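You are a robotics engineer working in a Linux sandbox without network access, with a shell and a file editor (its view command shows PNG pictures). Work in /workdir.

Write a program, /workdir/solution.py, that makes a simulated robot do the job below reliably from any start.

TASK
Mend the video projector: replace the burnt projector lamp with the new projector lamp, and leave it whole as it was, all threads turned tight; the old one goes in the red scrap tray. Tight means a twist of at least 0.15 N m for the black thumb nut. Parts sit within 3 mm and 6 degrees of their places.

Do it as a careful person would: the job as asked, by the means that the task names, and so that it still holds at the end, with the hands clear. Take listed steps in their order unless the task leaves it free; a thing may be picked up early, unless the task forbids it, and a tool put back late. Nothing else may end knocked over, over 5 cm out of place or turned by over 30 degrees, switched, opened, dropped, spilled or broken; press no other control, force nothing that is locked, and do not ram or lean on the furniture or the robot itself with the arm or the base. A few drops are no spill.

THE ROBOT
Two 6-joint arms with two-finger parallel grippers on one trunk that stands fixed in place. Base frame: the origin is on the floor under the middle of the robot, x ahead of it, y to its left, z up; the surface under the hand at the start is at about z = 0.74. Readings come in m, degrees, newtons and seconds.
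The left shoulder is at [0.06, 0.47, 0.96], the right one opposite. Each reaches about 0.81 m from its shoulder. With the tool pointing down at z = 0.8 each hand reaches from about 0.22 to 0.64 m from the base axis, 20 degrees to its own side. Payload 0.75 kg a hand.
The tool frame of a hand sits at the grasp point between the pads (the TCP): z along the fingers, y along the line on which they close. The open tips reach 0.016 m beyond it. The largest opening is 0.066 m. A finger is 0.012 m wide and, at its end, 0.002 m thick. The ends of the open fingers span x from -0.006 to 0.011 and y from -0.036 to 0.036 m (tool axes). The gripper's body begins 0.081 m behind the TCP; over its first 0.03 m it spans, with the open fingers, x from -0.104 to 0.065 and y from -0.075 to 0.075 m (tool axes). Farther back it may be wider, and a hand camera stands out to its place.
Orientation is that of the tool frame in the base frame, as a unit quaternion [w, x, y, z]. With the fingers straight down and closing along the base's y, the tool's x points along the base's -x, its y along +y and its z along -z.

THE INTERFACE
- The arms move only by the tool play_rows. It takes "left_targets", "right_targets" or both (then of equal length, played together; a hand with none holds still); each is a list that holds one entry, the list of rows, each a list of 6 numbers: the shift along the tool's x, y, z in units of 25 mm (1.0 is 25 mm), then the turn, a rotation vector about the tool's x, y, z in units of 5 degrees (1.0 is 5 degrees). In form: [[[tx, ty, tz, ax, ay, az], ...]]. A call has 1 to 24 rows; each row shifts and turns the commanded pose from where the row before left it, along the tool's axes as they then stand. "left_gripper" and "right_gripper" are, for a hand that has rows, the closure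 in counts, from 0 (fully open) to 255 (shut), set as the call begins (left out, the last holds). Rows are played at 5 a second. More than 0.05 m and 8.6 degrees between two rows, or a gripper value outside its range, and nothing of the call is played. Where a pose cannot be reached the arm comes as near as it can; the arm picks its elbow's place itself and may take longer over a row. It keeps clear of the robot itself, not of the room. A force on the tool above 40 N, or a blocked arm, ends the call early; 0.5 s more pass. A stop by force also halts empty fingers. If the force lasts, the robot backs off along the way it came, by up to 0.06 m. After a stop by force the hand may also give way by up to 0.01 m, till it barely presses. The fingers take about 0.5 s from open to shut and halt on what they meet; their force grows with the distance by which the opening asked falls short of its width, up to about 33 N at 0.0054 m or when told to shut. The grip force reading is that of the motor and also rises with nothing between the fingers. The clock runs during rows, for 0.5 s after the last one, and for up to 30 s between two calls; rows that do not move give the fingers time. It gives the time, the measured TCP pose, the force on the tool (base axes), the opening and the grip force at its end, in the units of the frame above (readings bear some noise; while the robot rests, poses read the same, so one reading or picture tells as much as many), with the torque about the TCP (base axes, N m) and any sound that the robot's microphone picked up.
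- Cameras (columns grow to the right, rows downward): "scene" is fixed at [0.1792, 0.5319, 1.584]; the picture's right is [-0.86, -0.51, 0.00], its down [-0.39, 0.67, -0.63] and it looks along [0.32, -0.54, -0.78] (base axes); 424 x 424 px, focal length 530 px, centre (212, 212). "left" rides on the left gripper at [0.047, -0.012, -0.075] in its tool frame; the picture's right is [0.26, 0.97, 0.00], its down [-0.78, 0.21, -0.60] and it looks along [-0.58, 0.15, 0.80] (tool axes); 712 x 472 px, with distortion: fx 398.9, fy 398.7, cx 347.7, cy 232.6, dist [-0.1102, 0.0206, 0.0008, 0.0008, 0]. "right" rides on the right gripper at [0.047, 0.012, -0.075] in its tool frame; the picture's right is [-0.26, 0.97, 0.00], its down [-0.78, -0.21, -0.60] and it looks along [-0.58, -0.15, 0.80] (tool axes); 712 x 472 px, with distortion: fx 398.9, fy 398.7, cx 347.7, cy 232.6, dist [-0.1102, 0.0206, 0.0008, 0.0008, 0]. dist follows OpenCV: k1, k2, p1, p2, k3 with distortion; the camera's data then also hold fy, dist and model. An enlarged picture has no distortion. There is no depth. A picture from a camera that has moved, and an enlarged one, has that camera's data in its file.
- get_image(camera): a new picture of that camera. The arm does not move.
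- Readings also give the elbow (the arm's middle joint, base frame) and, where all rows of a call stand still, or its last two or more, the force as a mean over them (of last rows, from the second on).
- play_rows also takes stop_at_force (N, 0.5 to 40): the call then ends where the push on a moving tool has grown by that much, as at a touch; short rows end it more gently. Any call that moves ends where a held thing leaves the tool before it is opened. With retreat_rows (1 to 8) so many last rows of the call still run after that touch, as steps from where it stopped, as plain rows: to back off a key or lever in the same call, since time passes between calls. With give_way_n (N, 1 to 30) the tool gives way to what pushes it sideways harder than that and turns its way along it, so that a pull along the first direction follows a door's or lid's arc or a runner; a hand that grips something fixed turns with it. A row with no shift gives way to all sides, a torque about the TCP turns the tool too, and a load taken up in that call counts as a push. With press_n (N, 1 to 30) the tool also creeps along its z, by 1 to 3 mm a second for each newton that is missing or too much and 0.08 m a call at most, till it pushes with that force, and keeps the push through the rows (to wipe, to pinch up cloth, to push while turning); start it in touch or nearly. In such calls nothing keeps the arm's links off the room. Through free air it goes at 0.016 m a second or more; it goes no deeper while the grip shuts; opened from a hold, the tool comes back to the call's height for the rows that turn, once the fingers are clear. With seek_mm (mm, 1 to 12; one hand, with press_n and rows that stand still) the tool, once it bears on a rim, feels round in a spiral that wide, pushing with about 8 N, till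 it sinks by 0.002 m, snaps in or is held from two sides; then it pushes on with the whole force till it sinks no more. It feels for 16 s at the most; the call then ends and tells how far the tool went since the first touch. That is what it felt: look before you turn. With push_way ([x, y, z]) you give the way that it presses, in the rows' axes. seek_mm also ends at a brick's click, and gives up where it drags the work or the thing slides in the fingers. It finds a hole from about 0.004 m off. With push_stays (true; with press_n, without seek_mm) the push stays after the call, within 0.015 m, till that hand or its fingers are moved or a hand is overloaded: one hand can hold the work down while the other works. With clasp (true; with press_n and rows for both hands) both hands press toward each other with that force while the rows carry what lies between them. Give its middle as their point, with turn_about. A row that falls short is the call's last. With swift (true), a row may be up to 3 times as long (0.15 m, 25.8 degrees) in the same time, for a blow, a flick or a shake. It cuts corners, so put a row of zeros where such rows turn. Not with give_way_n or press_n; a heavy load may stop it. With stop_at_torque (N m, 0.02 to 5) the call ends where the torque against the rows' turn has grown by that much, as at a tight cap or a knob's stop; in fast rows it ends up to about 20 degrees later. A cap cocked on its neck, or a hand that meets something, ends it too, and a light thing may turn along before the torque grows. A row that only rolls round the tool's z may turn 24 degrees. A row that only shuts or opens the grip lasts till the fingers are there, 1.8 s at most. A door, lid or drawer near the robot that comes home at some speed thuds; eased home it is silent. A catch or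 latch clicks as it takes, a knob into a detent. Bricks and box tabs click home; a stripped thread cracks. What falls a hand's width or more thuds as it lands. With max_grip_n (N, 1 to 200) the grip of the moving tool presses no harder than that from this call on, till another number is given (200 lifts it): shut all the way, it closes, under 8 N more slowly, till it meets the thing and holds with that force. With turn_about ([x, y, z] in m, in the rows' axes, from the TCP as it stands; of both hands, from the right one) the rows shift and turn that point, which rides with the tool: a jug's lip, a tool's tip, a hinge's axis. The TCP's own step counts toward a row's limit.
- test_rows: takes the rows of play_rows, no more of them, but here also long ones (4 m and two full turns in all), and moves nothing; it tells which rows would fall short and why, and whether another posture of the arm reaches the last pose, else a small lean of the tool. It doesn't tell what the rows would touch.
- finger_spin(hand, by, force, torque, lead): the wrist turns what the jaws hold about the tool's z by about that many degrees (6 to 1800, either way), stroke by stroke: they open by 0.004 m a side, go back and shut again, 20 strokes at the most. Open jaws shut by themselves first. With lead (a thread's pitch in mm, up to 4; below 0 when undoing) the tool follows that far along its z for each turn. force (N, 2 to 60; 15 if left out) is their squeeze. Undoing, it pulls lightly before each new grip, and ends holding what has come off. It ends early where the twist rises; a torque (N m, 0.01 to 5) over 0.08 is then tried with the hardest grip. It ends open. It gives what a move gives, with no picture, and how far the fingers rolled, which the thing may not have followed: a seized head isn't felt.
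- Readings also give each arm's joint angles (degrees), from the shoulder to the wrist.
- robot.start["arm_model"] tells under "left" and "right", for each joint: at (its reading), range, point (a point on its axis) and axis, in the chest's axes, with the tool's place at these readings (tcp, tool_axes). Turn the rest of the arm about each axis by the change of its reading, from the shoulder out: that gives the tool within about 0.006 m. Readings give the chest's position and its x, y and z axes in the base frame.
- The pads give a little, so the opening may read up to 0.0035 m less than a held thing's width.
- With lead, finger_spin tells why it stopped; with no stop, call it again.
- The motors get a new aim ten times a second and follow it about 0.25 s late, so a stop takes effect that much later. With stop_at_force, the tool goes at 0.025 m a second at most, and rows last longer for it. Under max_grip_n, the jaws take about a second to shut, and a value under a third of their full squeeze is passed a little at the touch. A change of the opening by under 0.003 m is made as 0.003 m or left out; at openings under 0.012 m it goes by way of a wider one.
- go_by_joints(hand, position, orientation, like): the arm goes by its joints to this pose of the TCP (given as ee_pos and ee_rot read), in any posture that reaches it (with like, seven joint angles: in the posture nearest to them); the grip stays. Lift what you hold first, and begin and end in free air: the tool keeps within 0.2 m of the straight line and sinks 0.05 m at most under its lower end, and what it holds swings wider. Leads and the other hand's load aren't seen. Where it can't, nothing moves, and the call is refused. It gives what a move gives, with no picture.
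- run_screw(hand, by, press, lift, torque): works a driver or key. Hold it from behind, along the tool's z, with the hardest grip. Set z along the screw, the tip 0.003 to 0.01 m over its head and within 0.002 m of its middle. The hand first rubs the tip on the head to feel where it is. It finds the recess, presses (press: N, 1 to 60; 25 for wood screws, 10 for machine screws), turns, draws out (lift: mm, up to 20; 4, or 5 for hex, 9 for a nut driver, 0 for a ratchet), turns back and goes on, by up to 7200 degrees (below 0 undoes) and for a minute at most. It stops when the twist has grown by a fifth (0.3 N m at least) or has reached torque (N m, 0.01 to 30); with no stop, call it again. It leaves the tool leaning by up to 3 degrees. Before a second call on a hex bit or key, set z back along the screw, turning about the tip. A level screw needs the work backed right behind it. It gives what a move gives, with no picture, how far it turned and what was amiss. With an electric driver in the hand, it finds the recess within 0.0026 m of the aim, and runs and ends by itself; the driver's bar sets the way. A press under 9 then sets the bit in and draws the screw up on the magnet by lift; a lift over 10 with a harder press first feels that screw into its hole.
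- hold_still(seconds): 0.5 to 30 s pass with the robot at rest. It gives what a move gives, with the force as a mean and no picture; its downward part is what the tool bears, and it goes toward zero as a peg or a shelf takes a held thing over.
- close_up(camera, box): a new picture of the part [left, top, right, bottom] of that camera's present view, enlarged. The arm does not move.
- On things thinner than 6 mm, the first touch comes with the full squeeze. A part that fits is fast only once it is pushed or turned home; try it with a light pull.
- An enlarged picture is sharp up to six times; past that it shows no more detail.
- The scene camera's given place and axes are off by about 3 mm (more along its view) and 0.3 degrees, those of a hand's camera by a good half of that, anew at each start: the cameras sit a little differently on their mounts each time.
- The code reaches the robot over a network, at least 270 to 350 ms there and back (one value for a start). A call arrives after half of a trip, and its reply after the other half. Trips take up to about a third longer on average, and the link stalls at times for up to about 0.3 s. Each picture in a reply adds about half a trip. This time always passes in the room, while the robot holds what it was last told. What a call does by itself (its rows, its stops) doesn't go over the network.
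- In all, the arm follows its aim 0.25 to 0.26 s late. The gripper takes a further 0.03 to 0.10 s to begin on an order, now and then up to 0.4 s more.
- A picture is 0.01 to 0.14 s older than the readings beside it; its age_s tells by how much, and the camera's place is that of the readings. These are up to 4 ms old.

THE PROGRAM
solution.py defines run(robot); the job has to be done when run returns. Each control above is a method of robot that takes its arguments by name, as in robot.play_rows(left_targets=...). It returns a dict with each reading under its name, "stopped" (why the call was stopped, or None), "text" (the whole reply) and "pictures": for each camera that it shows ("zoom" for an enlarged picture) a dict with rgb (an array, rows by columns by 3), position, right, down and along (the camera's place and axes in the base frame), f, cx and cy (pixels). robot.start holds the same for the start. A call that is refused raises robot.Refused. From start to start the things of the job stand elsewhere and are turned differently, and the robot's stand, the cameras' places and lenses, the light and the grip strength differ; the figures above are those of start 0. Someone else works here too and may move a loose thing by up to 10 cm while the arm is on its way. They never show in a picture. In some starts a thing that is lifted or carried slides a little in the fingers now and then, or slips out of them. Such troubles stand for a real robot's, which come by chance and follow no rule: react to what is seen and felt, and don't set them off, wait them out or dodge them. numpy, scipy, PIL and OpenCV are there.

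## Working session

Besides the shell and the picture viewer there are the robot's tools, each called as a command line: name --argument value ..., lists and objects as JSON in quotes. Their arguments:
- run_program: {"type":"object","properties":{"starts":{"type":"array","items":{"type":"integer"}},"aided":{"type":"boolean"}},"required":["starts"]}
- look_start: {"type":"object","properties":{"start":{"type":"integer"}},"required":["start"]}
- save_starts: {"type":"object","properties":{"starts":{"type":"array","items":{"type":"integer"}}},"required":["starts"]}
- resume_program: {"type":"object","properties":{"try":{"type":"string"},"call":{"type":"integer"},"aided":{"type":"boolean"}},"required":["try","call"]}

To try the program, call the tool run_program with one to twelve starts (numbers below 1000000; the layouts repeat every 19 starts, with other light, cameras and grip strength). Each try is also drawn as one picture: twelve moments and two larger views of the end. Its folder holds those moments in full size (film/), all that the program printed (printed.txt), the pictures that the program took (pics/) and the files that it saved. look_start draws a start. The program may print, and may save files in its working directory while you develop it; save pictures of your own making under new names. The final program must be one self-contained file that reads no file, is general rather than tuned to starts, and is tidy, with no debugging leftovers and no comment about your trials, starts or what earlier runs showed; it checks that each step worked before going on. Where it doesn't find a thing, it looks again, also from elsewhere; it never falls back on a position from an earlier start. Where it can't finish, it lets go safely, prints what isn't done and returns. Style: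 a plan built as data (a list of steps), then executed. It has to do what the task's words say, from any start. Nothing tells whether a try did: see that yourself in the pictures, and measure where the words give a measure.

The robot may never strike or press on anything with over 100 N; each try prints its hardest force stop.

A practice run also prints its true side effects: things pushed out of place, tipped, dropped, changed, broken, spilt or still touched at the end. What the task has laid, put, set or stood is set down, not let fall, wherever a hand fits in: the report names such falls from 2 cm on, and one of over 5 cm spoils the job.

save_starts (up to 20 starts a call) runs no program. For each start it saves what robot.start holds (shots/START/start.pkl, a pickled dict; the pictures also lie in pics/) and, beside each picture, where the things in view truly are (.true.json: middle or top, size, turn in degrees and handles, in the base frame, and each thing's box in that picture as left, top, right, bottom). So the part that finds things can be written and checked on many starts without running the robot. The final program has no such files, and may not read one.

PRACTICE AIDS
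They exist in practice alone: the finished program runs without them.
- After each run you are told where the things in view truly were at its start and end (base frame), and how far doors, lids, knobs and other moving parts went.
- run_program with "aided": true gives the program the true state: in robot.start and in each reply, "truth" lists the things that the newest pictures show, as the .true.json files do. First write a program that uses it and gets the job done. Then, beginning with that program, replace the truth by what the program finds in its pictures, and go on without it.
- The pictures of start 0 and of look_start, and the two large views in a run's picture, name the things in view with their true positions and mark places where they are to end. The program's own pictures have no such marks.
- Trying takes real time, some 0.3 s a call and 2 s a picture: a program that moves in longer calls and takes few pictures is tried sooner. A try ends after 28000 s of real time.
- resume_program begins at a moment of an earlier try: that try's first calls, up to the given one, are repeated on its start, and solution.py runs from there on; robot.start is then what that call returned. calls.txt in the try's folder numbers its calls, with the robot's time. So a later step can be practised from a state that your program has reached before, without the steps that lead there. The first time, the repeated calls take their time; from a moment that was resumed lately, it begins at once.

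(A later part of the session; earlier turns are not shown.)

```bash
cd /workdir; for r in runs/014*; do echo $r; grep "sight\|lean\|LOST\|STROKE\|at nut" $r/log.txt | cut -c1-110 | tail -n +4; done; head -40 runs/014_start0/log.txt | cut -c1-110
```

```text
runs/014_start0
sight 0.84 [ 4.1  1.8 -5.9] [ 4.3 -2.2 -0.6]
lean 4
at nut t=70 rad,tan,z [ 1.9 -2.3 -2.6] rot [-0.4  0.1 -0.3] F [2.9, -4.3, 1.5] w 0.04
STROKE0 t=76 rad,tan,z [0.3 1.3 1. ] rot [ 0.1 -0.3 -0.8] F [4.4, -5.1, 4.5] w 0.0225
STROKE1 t=86 rad,tan,z [ 1.1  1.1 -0.1] rot [-0.2 -0.5 -0.4] F [5.7, -6.6, 1.0] w 0.0225
STROKE2 t=97 rad,tan,z [ 0.8  1.3 -0. ] rot [-0.1 -0.3 -0.4] F [2.9, -3.0, 4.3] w 0.0225
STROKE3 t=107 rad,tan,z [ 1.4  1.2 -0.1] rot [-0.2 -0.5 -0.6] F [6.4, -7.2, 0.5] w 0.0225
STROKE4 t=118 rad,tan,z [1.6 1.1 1.3] rot [-0.4 -0.4 -0.1] F [3.3, -3.6, 0.2] w 0.0225
STROKE5 t=123 rad,tan,z [1.8 1.1 2. ] rot [-0.3 -0.2  0.7] F [7.5, -6.2, 2.8] w 0.0222
STROKE6 t=134 rad,tan,z [-1.1 -0.1  0.7] rot [0.3 0.2 0.4] F [1.4, -1.0, 0.1] w 0.0225
STROKE7 t=144 rad,tan,z [-1.7 -0.3 -0.3] rot [0.5 0.6 0.6] F [4.6, -5.0, 2.5] w 0.0225
STROKE8 t=154 rad,tan,z [-0.4  0.3  2.3] rot [ 0.2 -0.   0.8] F [-1.1, 1.1, -0.6] w 0.0225
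STROKE9 t=160 rad,tan,z [-0.3  1.4  2.3] rot [ 0.2 -0.1 -0.6] F [-3.9, 4.0, -0.4] w 0.0225
STROKE10 t=170 rad,tan,z [0.3 1.2 0.8] rot [ 0.1 -0.2 -0.4] F [1.3, -2.1, 0.1] w 0.0225
STROKE11 t=180 rad,tan,z [0.3 1.2 0.7] rot [-0.1 -0.2 -0.5] F [-1.8, 2.4, 0.5] w 0.0225
runs/014_start1
sight 0.87 [-1.2 -3.6 -2.2] [ 2.9 -3.1 -2.5]
lean 5
at nut t=65 rad,tan,z [ 0.7 -0.4 -2.3] rot [-0.1 -0.3  0.2] F [7.6, -7.7, 2.1] w 0.04
STROKE0 t=71 rad,tan,z [ 7.7 -4.1  5.6] rot [-1.9 -1.6 -0.9] F [4.2, -6.7, -1.4] w 0.0183
STROKE1 t=80 rad,tan,z [ 2.6 14.1  5.9] rot [ 0.  0. -0.] F [6.5, -5.1, 1.6] w 0.0
LOST stopped in row 11 (left hand): the held thing left the tool; the commanded pose is now the measured one
runs/014_start10
sight 0.84 [ 0.8 -0.1  0.4] [-1.3  0.5 -1. ]
lean 6
at nut t=62 rad,tan,z [1.9 0.5 0.4] rot [-0.1 -0.1  0.2] F [-3.3, 4.7, 1.2] w 0.04
STROKE0 t=68 rad,tan,z [1.3 1.5 1. ] rot [-0.  -0.3 -0.5] F [1.1, -2.2, -0.7] w 0.0226
STROKE1 t=78 rad,tan,z [-0.6  1.8  0.4] rot [ 0.5 -0.1 -0.8] F [-7.5, 7.5, 0.8] w 0.0226
STROKE2 t=88 rad,tan,z [0.8 1.4 0.3] rot [-0.1 -0.2  0. ] F [-5.3, 7.8, 0.5] w 0.0226
STROKE3 t=98 rad,tan,z [ 0.1  2.1 -0.5] rot [ 0.4 -0.2 -0.6] F [-7.2, 7.7, -1.2] w 0.0226
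STROKE4 t=108 rad,tan,z [1.8 1.1 0.7] rot [-0.  -0.6 -0.9] F [2.1, -0.8, 0.2] w 0.0226
STROKE5 t=114 rad,tan,z [1.3 1.8 2. ] rot [-0.2 -0.2  1. ] F [-3.6, 5.1, -0.7] w 0.0226
STROKE6 t=124 rad,tan,z [1.8 1.9 1.6] rot [-0.5 -0.4  0.7] F [-3.3, 3.7, 0.3] w 0.0226
STROKE7 t=134 rad,tan,z [1.  1.6 2.2] rot [-0.3 -0.2  0.7] F [4.8, -5.5, 0.4] w 0.0226
STROKE8 t=144 rad,tan,z [-1.8  0.8 -0.6] rot [0.5 0.5 0.6] F [-3.8, 6.5, -3.5] w 0.0226
STROKE9 t=150 rad,tan,z [-0.8  2.  -1.5] rot [ 0.2 -0.2 -0.8] F [-3.9, 5.6, -1.9] w 0.0226
STROKE10 t=160 rad,tan,z [ 0.6  1.3 -0.2] rot [-0.  -0.3 -0.4] F [-3.2, 4.7, -0.4] w 0.0226
STROKE11 t=170 rad,tan,z [1.3 1.2 1.1] rot [-0.3 -0.2 -0.7] F [0.1, 0.6, -0.1] w 0.0226
runs/014_start18
runs/014_start2
sight 0.88 [-2.4 -0.   1.9] [1.  0.2 1.8]
lean 5
at nut t=68 rad,tan,z [-0.4  0.4  0.7] rot [ 0.  -0.1 -0.4] F [1.4, -2.9, 2.6] w 0.04
STROKE0 t=72 rad,tan,z [ 0.6 -3.1  1. ] rot [-0.2 -0.3 -0.6] F [3.1, -3.7, -0.4] w 0.0224
STROKE1 t=82 rad,tan,z [ 1.1 -3.   0.4] rot [-0.  -0.3 -0.9] F [3.8, -6.3, 3.5] w 0.0224
STROKE2 t=92 rad,tan,z [ 1.8 -3.4  1. ] rot [-0.3 -0.4 -1. ] F [3.1, -5.4, 3.8] w 0.0224
STROKE3 t=102 rad,tan,z [ 1.4 -3.3  1.2] rot [-0.2 -0.4 -1. ] F [-4.2, 2.6, -0.7] w 0.0224
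STROKE4 t=112 rad,tan,z [ 0.2 -2.9 -0.1] rot [ 0.1  0.1 -0.5] F [-1.7, 1.1, 0.2] w 0.0222
STROKE5 t=118 rad,tan,z [-0.2 -2.5  0.5] rot [-0.2  0.2  0.3] F [1.9, -4.3, -0.5] w 0.0224
STROKE6 t=128 rad,tan,z [-0.3 -2.7  0.6] rot [-0.   0.4  0.8] F [4.0, -7.4, 0.4] w 0.0224
STROKE7 t=138 rad,tan,z [-0.2 -2.5  1.6] rot [-0.1  0.2  0.4] F [-8.4, 7.1, 0.1] w 0.0224
STROKE8 t=148 rad,tan,z [-1.2 -3.   1.2] rot [0.4 0.6 0.1] F [-3.9, 3.5, 0.3] w 0.0224
STROKE9 t=154 rad,tan,z [-1.2 -2.2  0.7] rot [ 0.1  0.1 -0.7] F [-1.7, 0.1, -0.2] w 0.0224
STROKE10 t=165 rad,tan,z [ 1.5 -3.3 -0.2] rot [-0.3 -0.5 -0.6] F [0.7, -2.0, 0.0] w 0.0222
STROKE11 t=175 rad,tan,z [ 2.5 -3.6  5. ] rot [-0.7 -0.9 -0.6] F [3.7, -3.8, 0.4] w 0.0224
runs/014_start4
sight 0.87 [ 0.1 -0.7 -2.7] [ 3.5 -2.6 -4.3]
lean 5
at nut t=60 rad,tan,z [ 0.4 -1.1 -0.1] rot [-0.4 -0.  -0.2] F [0.4, -1.2, 1.9] w 0.04
STROKE0 t=65 rad,tan,z [ 1.3 -0.6  0.7] rot [-0.3 -0.3 -1. ] F [-1.3, 2.8, 0.5] w 0.0226
STROKE1 t=75 rad,tan,z [ 1.3 -0.4 -0.1] rot [-0.1 -0.2 -0.8] F [-5.3, 6.5, 0.0] w 0.0226
STROKE2 t=85 rad,tan,z [ 1.3 -0.5  1.8] rot [-0.2 -0.2 -0.4] F [2.0, -0.6, 1.2] w 0.0226
STROKE3 t=94 rad,tan,z [ 1.1 -0.6  1.3] rot [-0.2 -0.2 -0.8] F [1.0, -0.7, 0.3] w 0.0226
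STROKE4 t=104 rad,tan,z [ 1.  -0.4  0.8] rot [-0.  -0.2 -0.7] F [2.9, -4.3, 4.1] w 0.0226
STROKE5 t=110 rad,tan,z [ 0.7 -0.   1.6] rot [-0.  -0.1  0.4] F [2.9, -2.8, 3.4] w 0.0223
STROKE6 t=120 rad,tan,z [0.7 0.2 2.4] rot [-0.2 -0.1  0.8] F [6.0, -6.9, 3.7] w 0.0226
STROKE7 t=130 rad,tan,z [-0.9 -0.3  0.9] rot [0.3 0.2 0.8] F [-4.6, 5.7, 0.6] w 0.0226
STROKE8 t=140 rad,tan,z [-0.7 -0.3  0.1] rot [0.2 0.3 0.6] F [0.7, -0.5, 0.2] w 0.0226
STROKE9 t=145 rad,tan,z [-0.8  0.1 -0.3] rot [ 0.4 -0.  -1.3] F [-3.3, 3.1, 0.1] w 0.0226
STROKE10 t=154 rad,tan,z [ 0.8 -0.4  1.4] rot [ 0.  -0.2 -1.1] F [3.2, -2.6, 1.5] w 0.0226
STROKE11 t=164 rad,tan,z [-0.3 -0.  -0.3] rot [ 0.2  0.1 -0.6] F [4.0, -5.4, 2.3] w 0.0226
runs/014_start5
sight 0.83 [-0.9  0.5  0.5] [-5.1  3.4  3.9]
lean 10
at nut t=66 rad,tan,z [-1.7 -0.5 -0.5] rot [-0.   0.1 -0.4] F [0.5, -0.3, 1.8] w 0.04
STROKE0 t=72 rad,tan,z [-0.1 -0.3 -2.1] rot [ 0.1 -0.1 -0.8] F [2.6, -2.5, 0.4] w 0.0224
STROKE1 t=82 rad,tan,z [ 0.9 -0.7 -0.1] rot [-0.2 -0.3 -1. ] F [-3.7, 4.4, -0.6] w 0.0226
STROKE2 t=92 rad,tan,z [ 0.3 -0.4 -3.4] rot [-0.   0.  -0.9] F [2.4, -4.3, 0.7] w 0.0226
STROKE3 t=103 rad,tan,z [ 2.3 -1.4 -0.6] rot [-0.7 -0.6 -0.8] F [3.5, -4.6, 0.1] w 0.0226
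STROKE4 t=112 rad,tan,z [ 0.4 -0.7 -0.9] rot [-0.4  0.  -0.2] F [-4.0, 4.2, 0.3] w 0.0226
STROKE5 t=116 rad,tan,z [ 0.4 -0.7 -0.4] rot [-0.4  0.1  0.8] F [3.6, -6.0, 2.0] w 0.0226
STROKE6 t=127 rad,tan,z [ 1.  -0.3  0.3] rot [-0.6 -0.1  0.9] F [1.4, -2.8, 0.4] w 0.0226
STROKE7 t=136 rad,tan,z [ 0.1 -0.9  0.7] rot [-0.3  0.2  0.9] F [-2.0, 1.7, 0.1] w 0.0226
STROKE8 t=146 rad,tan,z [-0.8 -0.8  1.6] rot [-0.2  0.3  0.9] F [-0.9, 2.2, 1.2] w 0.0226
STROKE9 t=152 rad,tan,z [-0.8 -0.   0.9] rot [ 0.   0.2 -0.6] F [-0.8, 0.4, 2.9] w 0.0226
STROKE10 t=161 rad,tan,z [ 1.2 -0.9 -0.7] rot [-0.4 -0.4 -0.5] F [3.8, -4.5, -0.2] w 0.0226
STROKE11 t=171 rad,tan,z [ 0.6 -0.8  0.1] rot [-0.  -0.1 -0.9] F [1.4, -2.2, 0.5] w 0.0226
runs/014_start8
sight 0.78 [5.1 6.  1.1] [-0.1  2.2 -0.9]
lean 5
at nut t=62 rad,tan,z [ 0.9 -0.9  0.6] rot [-0.1 -0.5 -0.3] F [0.4, -0.4, 2.1] w 0.04
STROKE0 t=68 rad,tan,z [ 0.   2.7 -1.1] rot [ 0.2  0.1 -0.5] F [-1.6, 2.2, -1.5] w 0.0223
STROKE1 t=78 rad,tan,z [-0.9  3.  -0.8] rot [ 0.4  0.2 -0.4] F [-6.5, 7.8, 0.1] w 0.0223
STROKE2 t=88 rad,tan,z [-0.4  2.9 -0.4] rot [ 0.3  0.  -0.4] F [-2.9, 3.3, 0.0] w 0.0223
STROKE3 t=98 rad,tan,z [1.5 2.2 0.5] rot [-0.  -0.2 -0.3] F [1.0, 1.7, 0.7] w 0.0225
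STROKE4 t=108 rad,tan,z [ 1.4  2.3 -0.5] rot [ 0.1 -0.3 -0.3] F [1.3, -1.8, 0.0] w 0.0223
STROKE5 t=113 rad,tan,z [ 1.1  2.1 -0.3] rot [-0.2 -0.   0.9] F [-0.4, 2.6, -1.7] w 0.0223
STROKE6 t=123 rad,tan,z [0.4 2.1 1. ] rot [-0.2  0.2  0.8] F [-1.7, 3.6, -0.8] w 0.0223
STROKE7 t=133 rad,tan,z [-1.8  1.5 -1.2] rot [0.5 0.4 0.7] F [2.5, 0.3, 0.1] w 0.0223
STROKE8 t=143 rad,tan,z [1.  2.3 2.5] rot [-0.2 -0.1  0.5] F [3.2, -2.6, 0.5] w 0.0223
STROKE9 t=149 rad,tan,z [1.1 2.  2.5] rot [-0.1 -0.6 -0.7] F [-1.1, 3.1, 0.5] w 0.0223
STROKE10 t=159 rad,tan,z [-0.4  2.8  0.4] rot [ 0.2  0.1 -0.4] F [-1.9, 3.2, -0.9] w 0.0223
STROKE11 t=169 rad,tan,z [-1.4  3.4  0.4] rot [ 0.7  0.4 -0.4] F [0.1, 0.1, 2.1] w 0.0225
lean 9
sight 0.88 [ 4.3  1.5 -4.6] [ 4.3 -2.3 -0.6]
lean 6
sight 0.84 [ 4.1  1.8 -5.9] [ 4.3 -2.2 -0.6]
lean 4
arrive t=12 rad,tan,z [ 0.4 -0.3  0.4] rot [-0.1 -0.2 -0.6] F [9.6, -11.8, 1.1] w 0.066
 trim t=13 rad,tan,z [-0.7  0.1  1.3] rot [-0.1 -0.2  0. ] F [-6.9, 6.6, -2.5] w 0.066
 trim t=14 rad,tan,z [1.6 0.4 2.6] rot [-0.4 -0.6  0.3] F [4.0, -3.1, 0.6] w 0.066
 trim t=16 rad,tan,z [-1.5 -0.6  3.5] rot [-0.1  0.   0. ] F [-5.3, 6.7, -3.3] w 0.066
 down t=17 rad,tan,z [-1.3 -0.5  4.1] rot [-0.1  0.1  0. ] F [4.9, -3.4, -1.4] w 0.066
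 lift t=19 rad,tan,z [-0.6 -0.1  5.6] rot [-0.4 -0.3  0.1] F [-9.4, 10.1, -2.1] w 0.066
arrive t=22 rad,tan,z [-1.3  2.3 -2.4] rot [ 0.4  0.2 -0.3] F [10.0, -11.4, 1.8] w 0.066
 trim t=24 rad,tan,z [-0.2 -0.5 -1.1] rot [-0.4  0.6  0.6] F [1.0, 0.2, 0.0] w 0.066
 trim t=25 rad,tan,z [ 1.   0.7 -2.6] rot [-0.4  0.1 -0.7] F [7.6, -8.9, 0.9] w 0.066
 trim t=26 rad,tan,z [-1.6  0.3 -3.2] rot [0.  0.6 0.5] F [-2.7, 1.8, -0.9] w 0.066
 down t=27 rad,tan,z [-2.2  0.2 -7.7] rot [0.3 0.8 0.4] F [8.5, -8.9, 1.2] w 0.066
 lift t=29 rad,tan,z [-0.5  0.5 -0.1] rot [-0.1  0.3  0.7] F [-8.3, 9.6, -2.0] w 0.066
arrive t=32 rad,tan,z [ 0.8  0.6 -1.7] rot [0.3 0.1 0. ] F [10.0, -12.3, 1.3] w 0.066
 trim t=33 rad,tan,z [-1.3 -0.5 -1.6] rot [0.4 0.6 0. ] F [-4.3, 5.0, -2.2] w 0.066
 trim t=34 rad,tan,z [ 2.  -0.5 -0.1] rot [-0.4 -0.1 -0.4] F [5.9, -7.2, 1.9] w 0.066
 trim t=36 rad,tan,z [-2.1  0.4  1.8] rot [0.5 0.3 0.6] F [-4.9, 6.6, -3.2] w 0.066
 down t=37 rad,tan,z [-2.5  0.8  1.4] rot [0.4 0.2 0.4] F [10.5, -11.3, 0.8] w 0.066
 lift t=39 rad,tan,z [-0.8 -0.1  5.7] rot [-0.1  0.1  0.8] F [-5.9, 6.1, -1.2] w 0.066
arrive t=42 rad,tan,z [-1.1 -0.1 -3.3] rot [ 0.2 -0.1 -0.2] F [11.0, -11.4, 1.6] w 0.066
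 trim t=44 rad,tan,z [-0.  0. -8.] rot [ 0.  -0.2  0.2] F [4.7, -4.3, -0.2] w 0.066
 trim t=44 rad,tan,z [-0.  0. -8.] rot [ 0.  -0.2  0.2] F [4.7, -4.3, -0.2] w 0.066
 trim t=44 rad,tan,z [-0.  0. -8.] rot [ 0.  -0.2  0.2] F [4.7, -4.3, -0.2] w 0.066
 down t=45 rad,tan,z [ -2.1  -0.1 -11.7] rot [ 0.5 -0.   0.1] F [9.4, -11.8, 1.0] w 0.066
 lift t=47 rad,tan,z [-1.   0.6 -5.8] rot [ 0.  -0.3  0.5] F [-8.9, 9.9, -2.5] w 0.066
arrive t=50 rad,tan,z [-0.8  2.2 -6.6] rot [0.6 0.2 0. ] F [10.8, -11.4, 1.0] w 0.066
 trim t=51 rad,tan,z [-0.   0.8 -5.5] rot [0.3 0.3 0. ] F [-3.5, 6.6, -1.3] w 0.066
 trim t=52 rad,tan,z [ 0.2 -0.4 -1.7] rot [-0.1  0.3 -0.1] F [-8.6, 9.7, -2.2] w 0.066
 trim t=54 rad,tan,z [-0.8  0.4  0.1] rot [0.2 0.3 0.4] F [-3.1, 4.5, -1.3] w 0.066
 down t=55 rad,tan,z [ 0.2  0.4 -2.3] rot [0.1 0.2 0.1] F [10.5, -12.5, 1.1] w 0.066
 lift t=58 rad,tan,z [-0.5 -0.5  1.2] rot [-0.3  0.2  0.3] F [-8.7, 9.5, -3.3] w 0.066
at nut t=70 rad,tan,z [ 1.9 -2.3 -2.6] rot [-0.4  0.1 -0.3] F [2.9, -4.3, 1.5] w 0.04
back t=70 rad,tan,z [ 1.9 -2.3 -2.6] rot [-0.4  0.1 -0.3] F [2.9, -4.3, 1.5] w 0.04
 fix t=72 rad,tan,z [-0.7 -1.1  0.7] rot [0.  0.2 0.2] F [7.4, -7.7, -0.7] w 0.04
STROKE0 t=76 rad,tan,z [0.3 1.3 1. ] rot [ 0.1 -0.3 -0.8] F [4.4, -5.1, 4.5] w 0.0225
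back t=81 rad,tan,z [0.8 1.1 1.9] rot [-0.2 -0.2  0.5] F [-3.7, 3.1, -1.7] w 0.0375
```

```bash
cd /workdir && ls && cat src/a_math.py src/d_arm.py
```

```text
arm0.py
ckblob.py
dv.py
dv2.py
e1.py
e2.py
e3.py
e4.py
kin0.py
lib0.py
mont.py
pics
runs
shots
sk3.py
solution.py
src
start0
t1.py
tmp
vis0.py
import cv2
import numpy as np
from scipy.spatial.transform import Rotation

MM = 0.001
DOWN = np.diag([-1.0, 1.0, -1.0, 1.0])


class Trouble(Exception):
    """A step did not work out."""


# ---------------------------------------------------------------- poses

def pose(position=(0, 0, 0), rotation=np.eye(3)):
    T = np.eye(4)
    T[:3, :3], T[:3, 3] = rotation, position
    return T


def twist(vector):
    """Pose from a shift and a rotation vector."""
    vector = np.asarray(vector, float)
    return pose(vector[:3], cv2.Rodrigues(vector[3:])[0])


def untwist(T):
    return np.r_[T[:3, 3], Rotation.from_matrix(T[:3, :3]).as_rotvec()]


def turn(axis, degrees):
    return twist(np.r_[0, 0, 0, np.eye(3)["xyz".index(axis)] * np.radians(degrees)])


def up(height):
    return pose((0, 0, height))


def inverse(T):
    return pose(-T[:3, :3].T @ T[:3, 3], T[:3, :3].T)


def apply(T, points):
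    return np.asarray(points) @ T[:3, :3].T + T[:3, 3]


def unit(v):
    return v / (np.linalg.norm(v, axis=-1, keepdims=True) + 1e-12)


def yaw_of(T):
    """Heading in degrees, taken from the y axis."""
    return np.degrees(np.arctan2(-T[0, 1], T[1, 1]))


def tilt_of(T):
    return np.degrees(np.arccos(np.clip(abs(T[2, 2]), 0, 1)))


def nearest_rotation(columns):
    u, _, vt = np.linalg.svd(np.array(columns, float).T)
    return u @ vt


def gap(A, B):
    """Shift and rotation vector, in base axes, that lead from pose A to pose B."""
    return np.r_[B[:3, 3] - A[:3, 3], Rotation.from_matrix(B[:3, :3] @ A[:3, :3].T).as_rotvec()]


def nudged(T, vector):
    """T shifted and turned about its own origin, in base axes."""
    return pose(T[:3, 3] + vector[:3], twist(vector)[:3, :3] @ T[:3, :3])


# ---------------------------------------------------------------- arms

JOINTS = [0, 1, 3, 4, 5, 6]
FRICTION = np.radians([0.22, 0.8, 0.7, 0.2, 0.22, 0.5])
WRIST_LIMIT = 166


class Arm:
    """One arm. Poses are true ones: the readings with the correction that its camera has shown.

    The joints stop short of their aim by a sag and by a friction band on the side they came from.
    Both are added to every row, and the sag is learnt from moves through free air.
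    """

    def __init__(self, bot, side):
        self.bot, self.side = bot, side
        start = bot.robot.start
        model = start["arm_model"][side]
        chest = pose(start["chest position"], nearest_rotation(start["chest axes"]))
        self.zero = np.radians(model["at"])[JOINTS]
        self.limits = np.radians(model["range"])[JOINTS]
        self.points = apply(chest, model["point"])[JOINTS]
        self.axes = unit(np.array(model["axis"]) @ chest[:3, :3].T)[JOINTS]
        self.tool = chest @ pose(model["tcp"], nearest_rotation(model["tool_axes"]))
        self.roll_sign = np.sign(self.axes[5] @ self.tool[:3, 2])
        self.error = np.zeros(6)
        self.sent = self.reading()
        self.q = self.joints()
        self.sag = np.zeros(6)
        self.sense = np.zeros(6)

    def forward(self, q):
        """Tool pose as read, and its Jacobian."""
        T, axes, points = np.eye(4), [], []
        for axis, point, angle in zip(self.axes, self.points, q - self.zero):
            axes.append(T[:3, :3] @ axis)
            points.append(apply(T, point))
            R = cv2.Rodrigues(axis * angle)[0]
            T = T @ pose(point - R @ point, R)
        T = T @ self.tool
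        return T, np.vstack([np.cross(axes, T[:3, 3] - np.array(points)).T, np.array(axes).T])

    def solve(self, T, q):
        """Joint angles near q for the read pose T; the elbow stops short of being straight."""
        q = q.copy()
        for _ in range(50):
            now, J = self.forward(q)
            miss = gap(now, T)
            if np.abs(miss).max() < 1e-6:
                break
            step = np.linalg.solve(J.T @ J + 1e-6 * np.eye(6), J.T @ miss)
            q += step / max(1, np.abs(step).max() / 0.3)
            q[2] = max(q[2], np.radians(24))
        return q

    def get(self, name):
        return self.bot.state[f"{self.side}_{name}"]

    def reading(self):
        return pose(self.get("ee_pos"), Rotation.from_quat(np.roll(self.get("ee_rot"), -1)).as_matrix())

    def joints(self):
        return self.solve(self.reading(), np.radians(self.get("joint angles"))[JOINTS])

    def at(self):
        return nudged(self.reading(), self.error)

    def goal(self):
        return nudged(self.forward(self.q)[0], self.error)

    def joints_for(self, T, near):
        return self.solve(nudged(T, -self.error), near)

    def wrist(self):
        """Roll of the wrist about the tool's z, in degrees."""
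        return np.degrees(self.q[5]) * self.roll_sign

    def send(self, aims, closure=None, **options):
        """Play commanded poses as rows; gives the reason of a stop, or None."""
        if closure is not None:
            options[f"{self.side}_gripper"] = int(closure)
        for first in range(0, len(aims), 24):
            rows = []
            for aim in aims[first:first + 24]:
                step = untwist(inverse(self.sent) @ aim)
                rows.append(np.round(np.r_[step[:3] / 0.025, np.degrees(step[3:]) / 5], 6).tolist())
                self.sent = aim
            reply = self.bot.call("play_rows", **{f"{self.side}_targets": [rows]}, **options)
            if "now the measured" in reply["text"]:
                self.sent = self.reading()
            if reply["stopped"]:
                self.q, self.sense = self.joints(), np.zeros(6)
                return reply["stopped"]
        return None

    def aim(self):
        return self.forward(self.q + self.sag + FRICTION * self.sense)[0]

    def follow(self, path, free=True, **options):
        """Go through a list of joint angles. Joints that hardly move rest in the middle of their band."""
        moving = np.ptp([self.q] + path, axis=0) > np.radians(0.06)
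        aims = []
        for q in path:
            change = q - self.q
            pace = np.radians(0.06) / len(path)
            self.sense = np.clip(self.sense + 2 * change / pace, -1, 1) * moving
            self.q = q
            aims.append(self.aim())
        stopped = self.send(aims, **options)
        if free and not stopped:
            miss = np.clip(self.q - self.joints(), -0.015, 0.015)
            self.sag += 0.6 * miss * (np.abs(self.sense) > 0.9)
        return stopped

    def route(self, T, step=0.03):
        """Joint angles along a straight line to T, turning the way round that the wrist allows."""
        start = self.goal()
        shift = T[:3, 3] - start[:3, 3]
        swing = (yaw_of(T) - yaw_of(start) + 180) % 360 - 180
        for swing in (swing, swing - 360 * np.sign(swing)):
            rest = gap(start, turn("z", -swing) @ T)[3:]
            angle = np.hypot(swing, np.degrees(np.linalg.norm(rest)))
            count = int(np.ceil(max(np.linalg.norm(shift) / step, angle / 6, 1)))
            path = [self.q]
            for t in np.arange(1, count + 1) / count:
                R = (turn("z", swing * t) @ nudged(start, np.r_[0, 0, 0, rest * t]))[:3, :3]
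                path.append(self.joints_for(pose(start[:3, 3] + shift * t, R), path[-1]))
            if abs(np.degrees(path[-1][5])) < 174:
                break
        return path[1:]

    def move(self, T, step=0.03, **options):
        return self.follow(self.route(T, step), **options)

    def trim(self, T, point=(0, 0, 0), within=0.4 * MM, tries=4):
        """Bring a point that rides with the tool over its place in T, by the wrist alone."""
        for _ in range(tries):
            now = self.at()
            miss = np.r_[(apply(T, point) - apply(now, point))[:2], gap(now, T)[5]]
            if np.linalg.norm(miss[:2]) < within and abs(miss[2]) < np.radians(0.5):
                break
            self.q = self.joints()
            J = self.forward(self.q)[1]
            J[:3] += np.cross(J[3:].T, now[:3, :3] @ point).T
            self.follow([self.q + np.r_[0, 0, 0, np.linalg.solve(J[[0, 1, 5], 3:], miss)]])

    def roll(self, degrees, wait=0, rate=23.9, **options):
        """Turn about the tool's z alone, after some still rows for the fingers."""
        self.sense = np.zeros(6)
        start = self.aim()
        count = int(np.ceil(abs(degrees) / rate))
        aims = [start] * max(wait, 1) + [start @ turn("z", degrees * (i + 1) / count) for i in range(count)]
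        self.q = self.q + np.r_[np.zeros(5), np.radians(degrees) * self.roll_sign]
        return self.send(aims, **options)

    def fingers(self, closure, rows=3, **options):
        self.sense = np.zeros(6)
        return self.send([self.aim()] * rows, closure, **options)
```

```bash
cd /workdir && cat vis0.py t1.py dv2.py; nproc
```

```text
import numpy as np, cv2
from scipy.spatial.transform import Rotation as Rot
def pose(p=(0,0,0),R=np.eye(3)):
    T=np.eye(4); T[:3,:3]=R; T[:3,3]=p; return T
def inv(T): return pose(-T[:3,:3].T@T[:3,3],T[:3,:3].T)
def app(T,P): return np.asarray(P)@T[:3,:3].T+T[:3,3]
def ex(d): return pose(d[:3],Rot.from_rotvec(d[3:]).as_matrix())
def lo(T): return np.r_[T[:3,3],Rot.from_matrix(T[:3,:3]).as_rotvec()]
class View:
    def __init__(s,p):
        s.rgb=p['rgb']; s.h,s.w=s.rgb.shape[:2]
        s.f=np.array([p['f'],p.get('fy',p['f'])]); s.c=np.array([p['cx'],p['cy']]); s.d=np.array(p.get('dist',np.zeros(5)),float)
        U,_,V=np.linalg.svd(np.array([p['right'],p['down'],p['along']]).T); s.T=pose(p['position'],U@V)
        s.L=np.log(cv2.GaussianBlur(s.rgb.astype(np.float32),(0,0),0.8)+12)
    def px(s,X):
        z=np.maximum(X[...,2],1e-3); x=np.clip(X[...,0]/z,-2,2); y=np.clip(X[...,1]/z,-2,2); r=x*x+y*y; k1,k2,p1,p2,_=s.d; k=1+k1*r+k2*r*r
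        return np.stack([x*k+2*p1*x*y+p2*(r+2*x*x),y*k+p1*(r+2*y*y)+2*p2*x*y],-1)*s.f+s.c
    def ray(s,u):
        K=np.array([[s.f[0],0,s.c[0]],[0,s.f[1],s.c[1]],[0,0,1]])
        x=cv2.undistortPointsIter(np.asarray(u,float).reshape(-1,1,2),K,s.d,None,None,(3,30,1e-9))[:,0]
        return np.c_[x,np.ones(len(x))]
def samp(im,u):
    u=u.astype(np.float32); return cv2.remap(im,u[...,0],u[...,1],cv2.INTER_LINEAR,borderMode=cv2.BORDER_REPLICATE)
def seg(a,b,dark,step=2.0):
    a=np.array(a,float);b=np.array(b,float); n=max(1,int(np.linalg.norm(b-a)/step)); t=(b-a)/np.linalg.norm(b-a)
    return [np.r_[(a+(b-a)*(i+.5)/n)*1e-3,t,dark] for i in range(n)]
def rectm(x0,x1,y0,y1,z,sg=1,step=2.0):
    return seg((x0,y0,z),(x1,y0,z),(0,sg,0),step)+seg((x0,y1,z),(x1,y1,z),(0,-sg,0),step)+seg((x0,y0,z),(x0,y1,z),(sg,0,0),step)+seg((x1,y0,z),(x1,y1,z),(-sg,0,0),step)
COV=[]
for y in (-36,-29,-22,-15,15,22,29,36): COV+=rectm(-30,30,y-1.5,y+1.5,0,1,3)
COV+=rectm(-48,48,-72,72,0,0,3)
COV=np.array(COV)
def prj(v,Tco,M):
    X=app(Tco,M[:,:3]); u=v.px(X); t=v.px(X+1e-4*M[:,3:6]@Tco[:3,:3].T)-u; t/=np.linalg.norm(t,axis=1)[:,None]+1e-12
    n=np.c_[-t[:,1],t[:,0]]; d=v.px(X+1e-4*M[:,6:9]@Tco[:3,:3].T)-u; sg=np.sign((n*d).sum(1))
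    n[sg>0]*=-1
    ok=(X[:,2]>0.02)&(u[:,0]>3)&(u[:,1]>3)&(u[:,0]<v.w-4)&(u[:,1]<v.h-4)
    return X,u,n,np.abs(sg),ok
def coarse(v,Tco,M,rad=44):
    g=cv2.GaussianBlur(v.L.mean(2),(0,0),1.5); gx=cv2.Sobel(g,cv2.CV_32F,1,0)/8; gy=cv2.Sobel(g,cv2.CV_32F,0,1)/8
    m=np.hypot(gx,gy)+0.02; G=np.dstack([gx/m,gy/m]); best=(-1,)
    sh=np.mgrid[-rad:rad+1:2,-rad:rad+1:2].reshape(2,-1).T
    c=Tco[:3,3]
    for a in (-6,-4,-2,0,2,4,6):
      for sc in (0.94,1,1.06):
        T=Tco@ex([0,0,0,0,0,np.radians(a)]); T[:3,3]*=sc
        X,u,n,pol,ok=prj(v,T,M[::2]); u,n,pol=u[ok],n[ok],pol[ok]
        r=(samp(G,u[None]+sh[:,None])*n).sum(2); r=np.where(pol>0,r,np.abs(r)).sum(1)/len(u); k=r.argmax()
        if r[k]>best[0]:
            u0=v.px(X[ok].mean(0)); a0,a1=v.ray([u0,u0+sh[k]]); T=T.copy(); T[:3,3]+=(a1-a0)*X[ok].mean(0)[2]; best=(r[k],T)
    return best[1]
def refine(v,Tco,M,ranges=(8,6,4,3,2,2,2)):
    g=v.L.mean(2)
    for R in ranges:
        X,u,n,pol,ok=prj(v,Tco,M); X,u,n,pol,P=X[ok],u[ok],n[ok],pol[ok],M[ok,:3]
        s=np.arange(-R-1,R+1.01,0.5); pr=samp(np.exp(g),u[:,None]+s[None,:,None]*n[:,None]); d=(pr[:,2:]-pr[:,:-2])/pr.mean(1)[:,None]; d=np.where(pol[:,None]>0,d,np.abs(d))
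        k=np.clip(d.argmax(1),1,d.shape[1]-2); i=np.arange(len(k)); a,b,c=d[i,k-1],d[i,k],d[i,k+1]
        off=s[k+1]+0.5*np.clip(0.5*(a-c)/np.minimum(a-2*b+c,-1e-9),-1,1); w0=(b>0.04)&(b>=a)&(b>=c)
        J=np.stack([((v.px(app(Tco@ex(e*1e-5),P))-u)*n).sum(1)/1e-5 for e in np.eye(6)],1); dx=np.zeros(6)
        for _ in range(6):
            w=w0/(1+((off-J@dx)/(0.15*R+0.1))**2); dx=np.linalg.solve(J.T@(J*w[:,None])+np.diag([1e3]*3+[1e1]*3),J.T@(w*off))
        Tco=Tco@ex(dx)
    res=off-J@dx
    return Tco,(w0&(np.abs(res)<1)).mean(),np.median(np.abs(res[w0]))
def draw(v,Tco,M,im=None,col=(0,255,0)):
    im=v.rgb[:,:,::-1].copy() if im is None else im
    X,u,n,pol,ok=prj(v,Tco,M)
    for a in u[ok]: cv2.circle(im,(int(a[0]*16),int(a[1]*16)),8,col,-1,cv2.LINE_AA,4)
    return im
import pickle
np.set_printoptions(precision=4, suppress=True, linewidth=170)
def log(*a):
    with open("log.txt","a") as f: print(*a,file=f)
class Bot:
    def __init__(s,robot): s.robot=robot; s.state=dict(robot.start)
    def call(s,name,**k):
        r=getattr(s.robot,name)(**k); s.state.update(r); return r
_send=Arm.send
def send(s,aims,closure=None,**k):
    q0=s.joints(); r=_send(s,aims,closure,**k)
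    with open('raw.pkl','ab') as f: pickle.dump(dict(h=s.side,q0=q0,qn=s.q,qc=s.solve(s.sent,s.q),q=s.joints(),sense=s.sense.copy(),sag=s.sag.copy(),n=len(aims),k=k,t=s.bot.state['time_s'],tag=TAG[0]),f)
    return r
Arm.send=send; TAG=['']
def st(A,T,tag):
    e=gap(T,A.at()); d=unit(T[:2,3]-A.points[0][:2]); log(tag,f"t={A.bot.state['time_s']:.0f}",'rad,tan,z',np.round([e[:2]@d*1e3,np.cross(d,e[:2])*1e3,e[2]*1e3],1),'rot',np.round(np.degrees(e[3:]),1),'F',A.get('force'),'w',A.get('grip_width'))
def sight(A,C):
    p=A.bot.call('get_image',camera=A.side)['pictures'][A.side]; v=View(p); M=inverse(A.reading())@v.T
    Tco=inverse(A.at()@M)@C; Tco,fr,res=refine(v,coarse(v,Tco,COV),COV); T=C@inverse(Tco)@inverse(M)
    if fr>0.5: A.error=gap(A.reading(),T)
    log('sight',round(fr,2),np.round(A.error[:3]*1e3,1),np.round(np.degrees(A.error[3:]),1))
def leaned(A,P,elbow=42):
    d=unit(P[:2]-A.points[0][:2])
    for a in range(25):
        T=pose(P)@twist([0,0,0,*(np.radians(a)*np.array([d[1],-d[0],0]))])@DOWN
        if np.degrees(A.joints_for(T,A.q)[2])>elbow: break
    log('lean',a); return T
def run(robot):
    b=Bot(robot); arms={h:Arm(b,h) for h in ('left','right')}
    c=np.array([t for t in b.state['truth'] if 'cover' in t['name']][0]['centre']); C=pose([*c[:2],0.851])
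    dist=lambda A,P: np.linalg.norm(A.points[0][:2]-P[:2])
    N=max((c+[0,s*0.056,0.010] for s in (-1,1)),key=lambda P:min(dist(A,P) for A in arms.values()))
    A=min(arms.values(),key=lambda A:dist(A,N)); O=[x for x in arms.values() if x is not A][0]
    O.move(pose([0.27,O.points[0][1]*0.6,1.0])@DOWN)
    T=leaned(A,N+[0,0,0.06]); A.move(up(0.02)@T); A.move(T); sight(A,C)
    T=leaned(A,N+[0,0,0.05]); A.move(T); sight(A,C)
    rng=np.random.default_rng(1); T0=leaned(A,N+[0,0,0.012]); TAG[0]='fine'
    for i in range(5):
        T=pose(rng.normal(size=3)*0.003+[0,0,0.045])@T0
        A.move(up(0.02)@T); A.move(T,0.005); st(A,T,'arrive')
        for k in range(3): A.trim(T,tries=1); st(A,T,' trim')
        A.q=A.joints(); G=up(-0.005)@A.goal(); A.move(G,0.002); st(A,up(-0.005)@T,' down')
        A.move(up(0.025)@G,0.005); st(A,up(0.02)@T,' lift')
    TAG[0]='nut'
    A.roll(163-A.wrist(),closure=100); T=pose(N)@pose(rotation=T0[:3,:3])@turn('z',np.degrees(untwist(inverse(T0)@A.goal())[5]))@up(-0.0115)
    A.move(up(0.025)@T); A.move(up(0.012)@T,0.004); A.trim(up(0.012)@T); A.move(T,0.004); st(A,T,'at nut')
    for i,d in enumerate([-1]*5+[1]*4+[-1]*3):
        if abs(A.wrist()+d*163)>10: A.roll(-d*163-A.wrist(),wait=2,closure=110)
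        G=pose(T[:3,3],A.goal()[:3,:3]); st(A,G,'back')
        e=gap(A.at(),G)
        if abs(e[2])>0.0012 or np.linalg.norm(e[:2])>0.002: A.q=A.joints(); A.move(G); st(A,G,' fix')
        elif np.linalg.norm(e[:2])>0.001: A.trim(G,tries=1); st(A,G,' trim')
        r=A.roll(d*326,wait=5,closure=255,max_grip_n=25); T=up(-d*0.0009)@T; st(A,pose(T[:3,3],A.goal()[:3,:3]),f'STROKE{i}')
        if r or A.get('grip_width')<0.018: log('LOST',r); break
    A.fingers(110); A.move(up(0.04)@A.goal())
exec(open('/workdir/lib0.py').read()); exec(open('/workdir/vis0.py').read())
def ldv(f,ck=None):
    d=pickle.load(open(f+'.pkl','rb')); v=View(d['pic']); h=d['cam']; r=d['r']; v.r=r
    if h!='scene':
        v.Tr=pose(r[h+'_ee_pos'],q2R(r[h+'_ee_rot']))
        if ck:
            a=pickle.load(open(ck,'rb'))['arms'][h]; v.H=pose(v.Tr[:3,3]+a['DP'],a['RE']@v.Tr[:3,:3]); v.T=v.H@a['M']
    return v
def rectv(v,Tco,z,x0,x1,y0,y1,s=6,grid=10):
    xs=x1-np.arange(int((x1-x0)*s))/s; ys=y1-np.arange(int((y1-y0)*s))/s
    X,Y=np.meshgrid(xs,ys,indexing='ij'); u=v.px(app(Tco,np.stack([X,Y,np.full_like(X,z)],-1)*1e-3)).astype(np.float32)
    im=cv2.remap(np.ascontiguousarray(v.rgb[:,:,::-1]),u[...,0],u[...,1],cv2.INTER_CUBIC)
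    for g in range(-(-x0//grid)*grid,x1+1,grid):
        r=int((x1-g)*s); cv2.line(im,(0,r),(10,r),(0,255,0),1); cv2.putText(im,str(g),(12,r+4),0,0.35,(0,200,0),1)
        for gy in range(-(-y0//grid)*grid,y1+1,grid): cv2.circle(im,(int((y1-gy)*s),r),1,(0,255,0),-1)
    for g in range(-(-y0//grid)*grid,y1+1,grid):
        r=int((y1-g)*s); cv2.line(im,(r,0),(r,10),(0,255,0),1); cv2.putText(im,str(g),(r-8,22),0,0.35,(0,200,0),1)
    return im
def grid_save(ims,nc,f='/workdir/tmp/a.png'):
    H=max(i.shape[0] for i in ims); W=max(i.shape[1] for i in ims); nr=-(-len(ims)//nc); out=np.zeros((nr*H,nc*W,3),np.uint8)
    for k,im in enumerate(ims): out[k//nc*H:k//nc*H+im.shape[0],k%nc*W:k%nc*W+im.shape[1]]=im
    cv2.imwrite(f,out)
2
```

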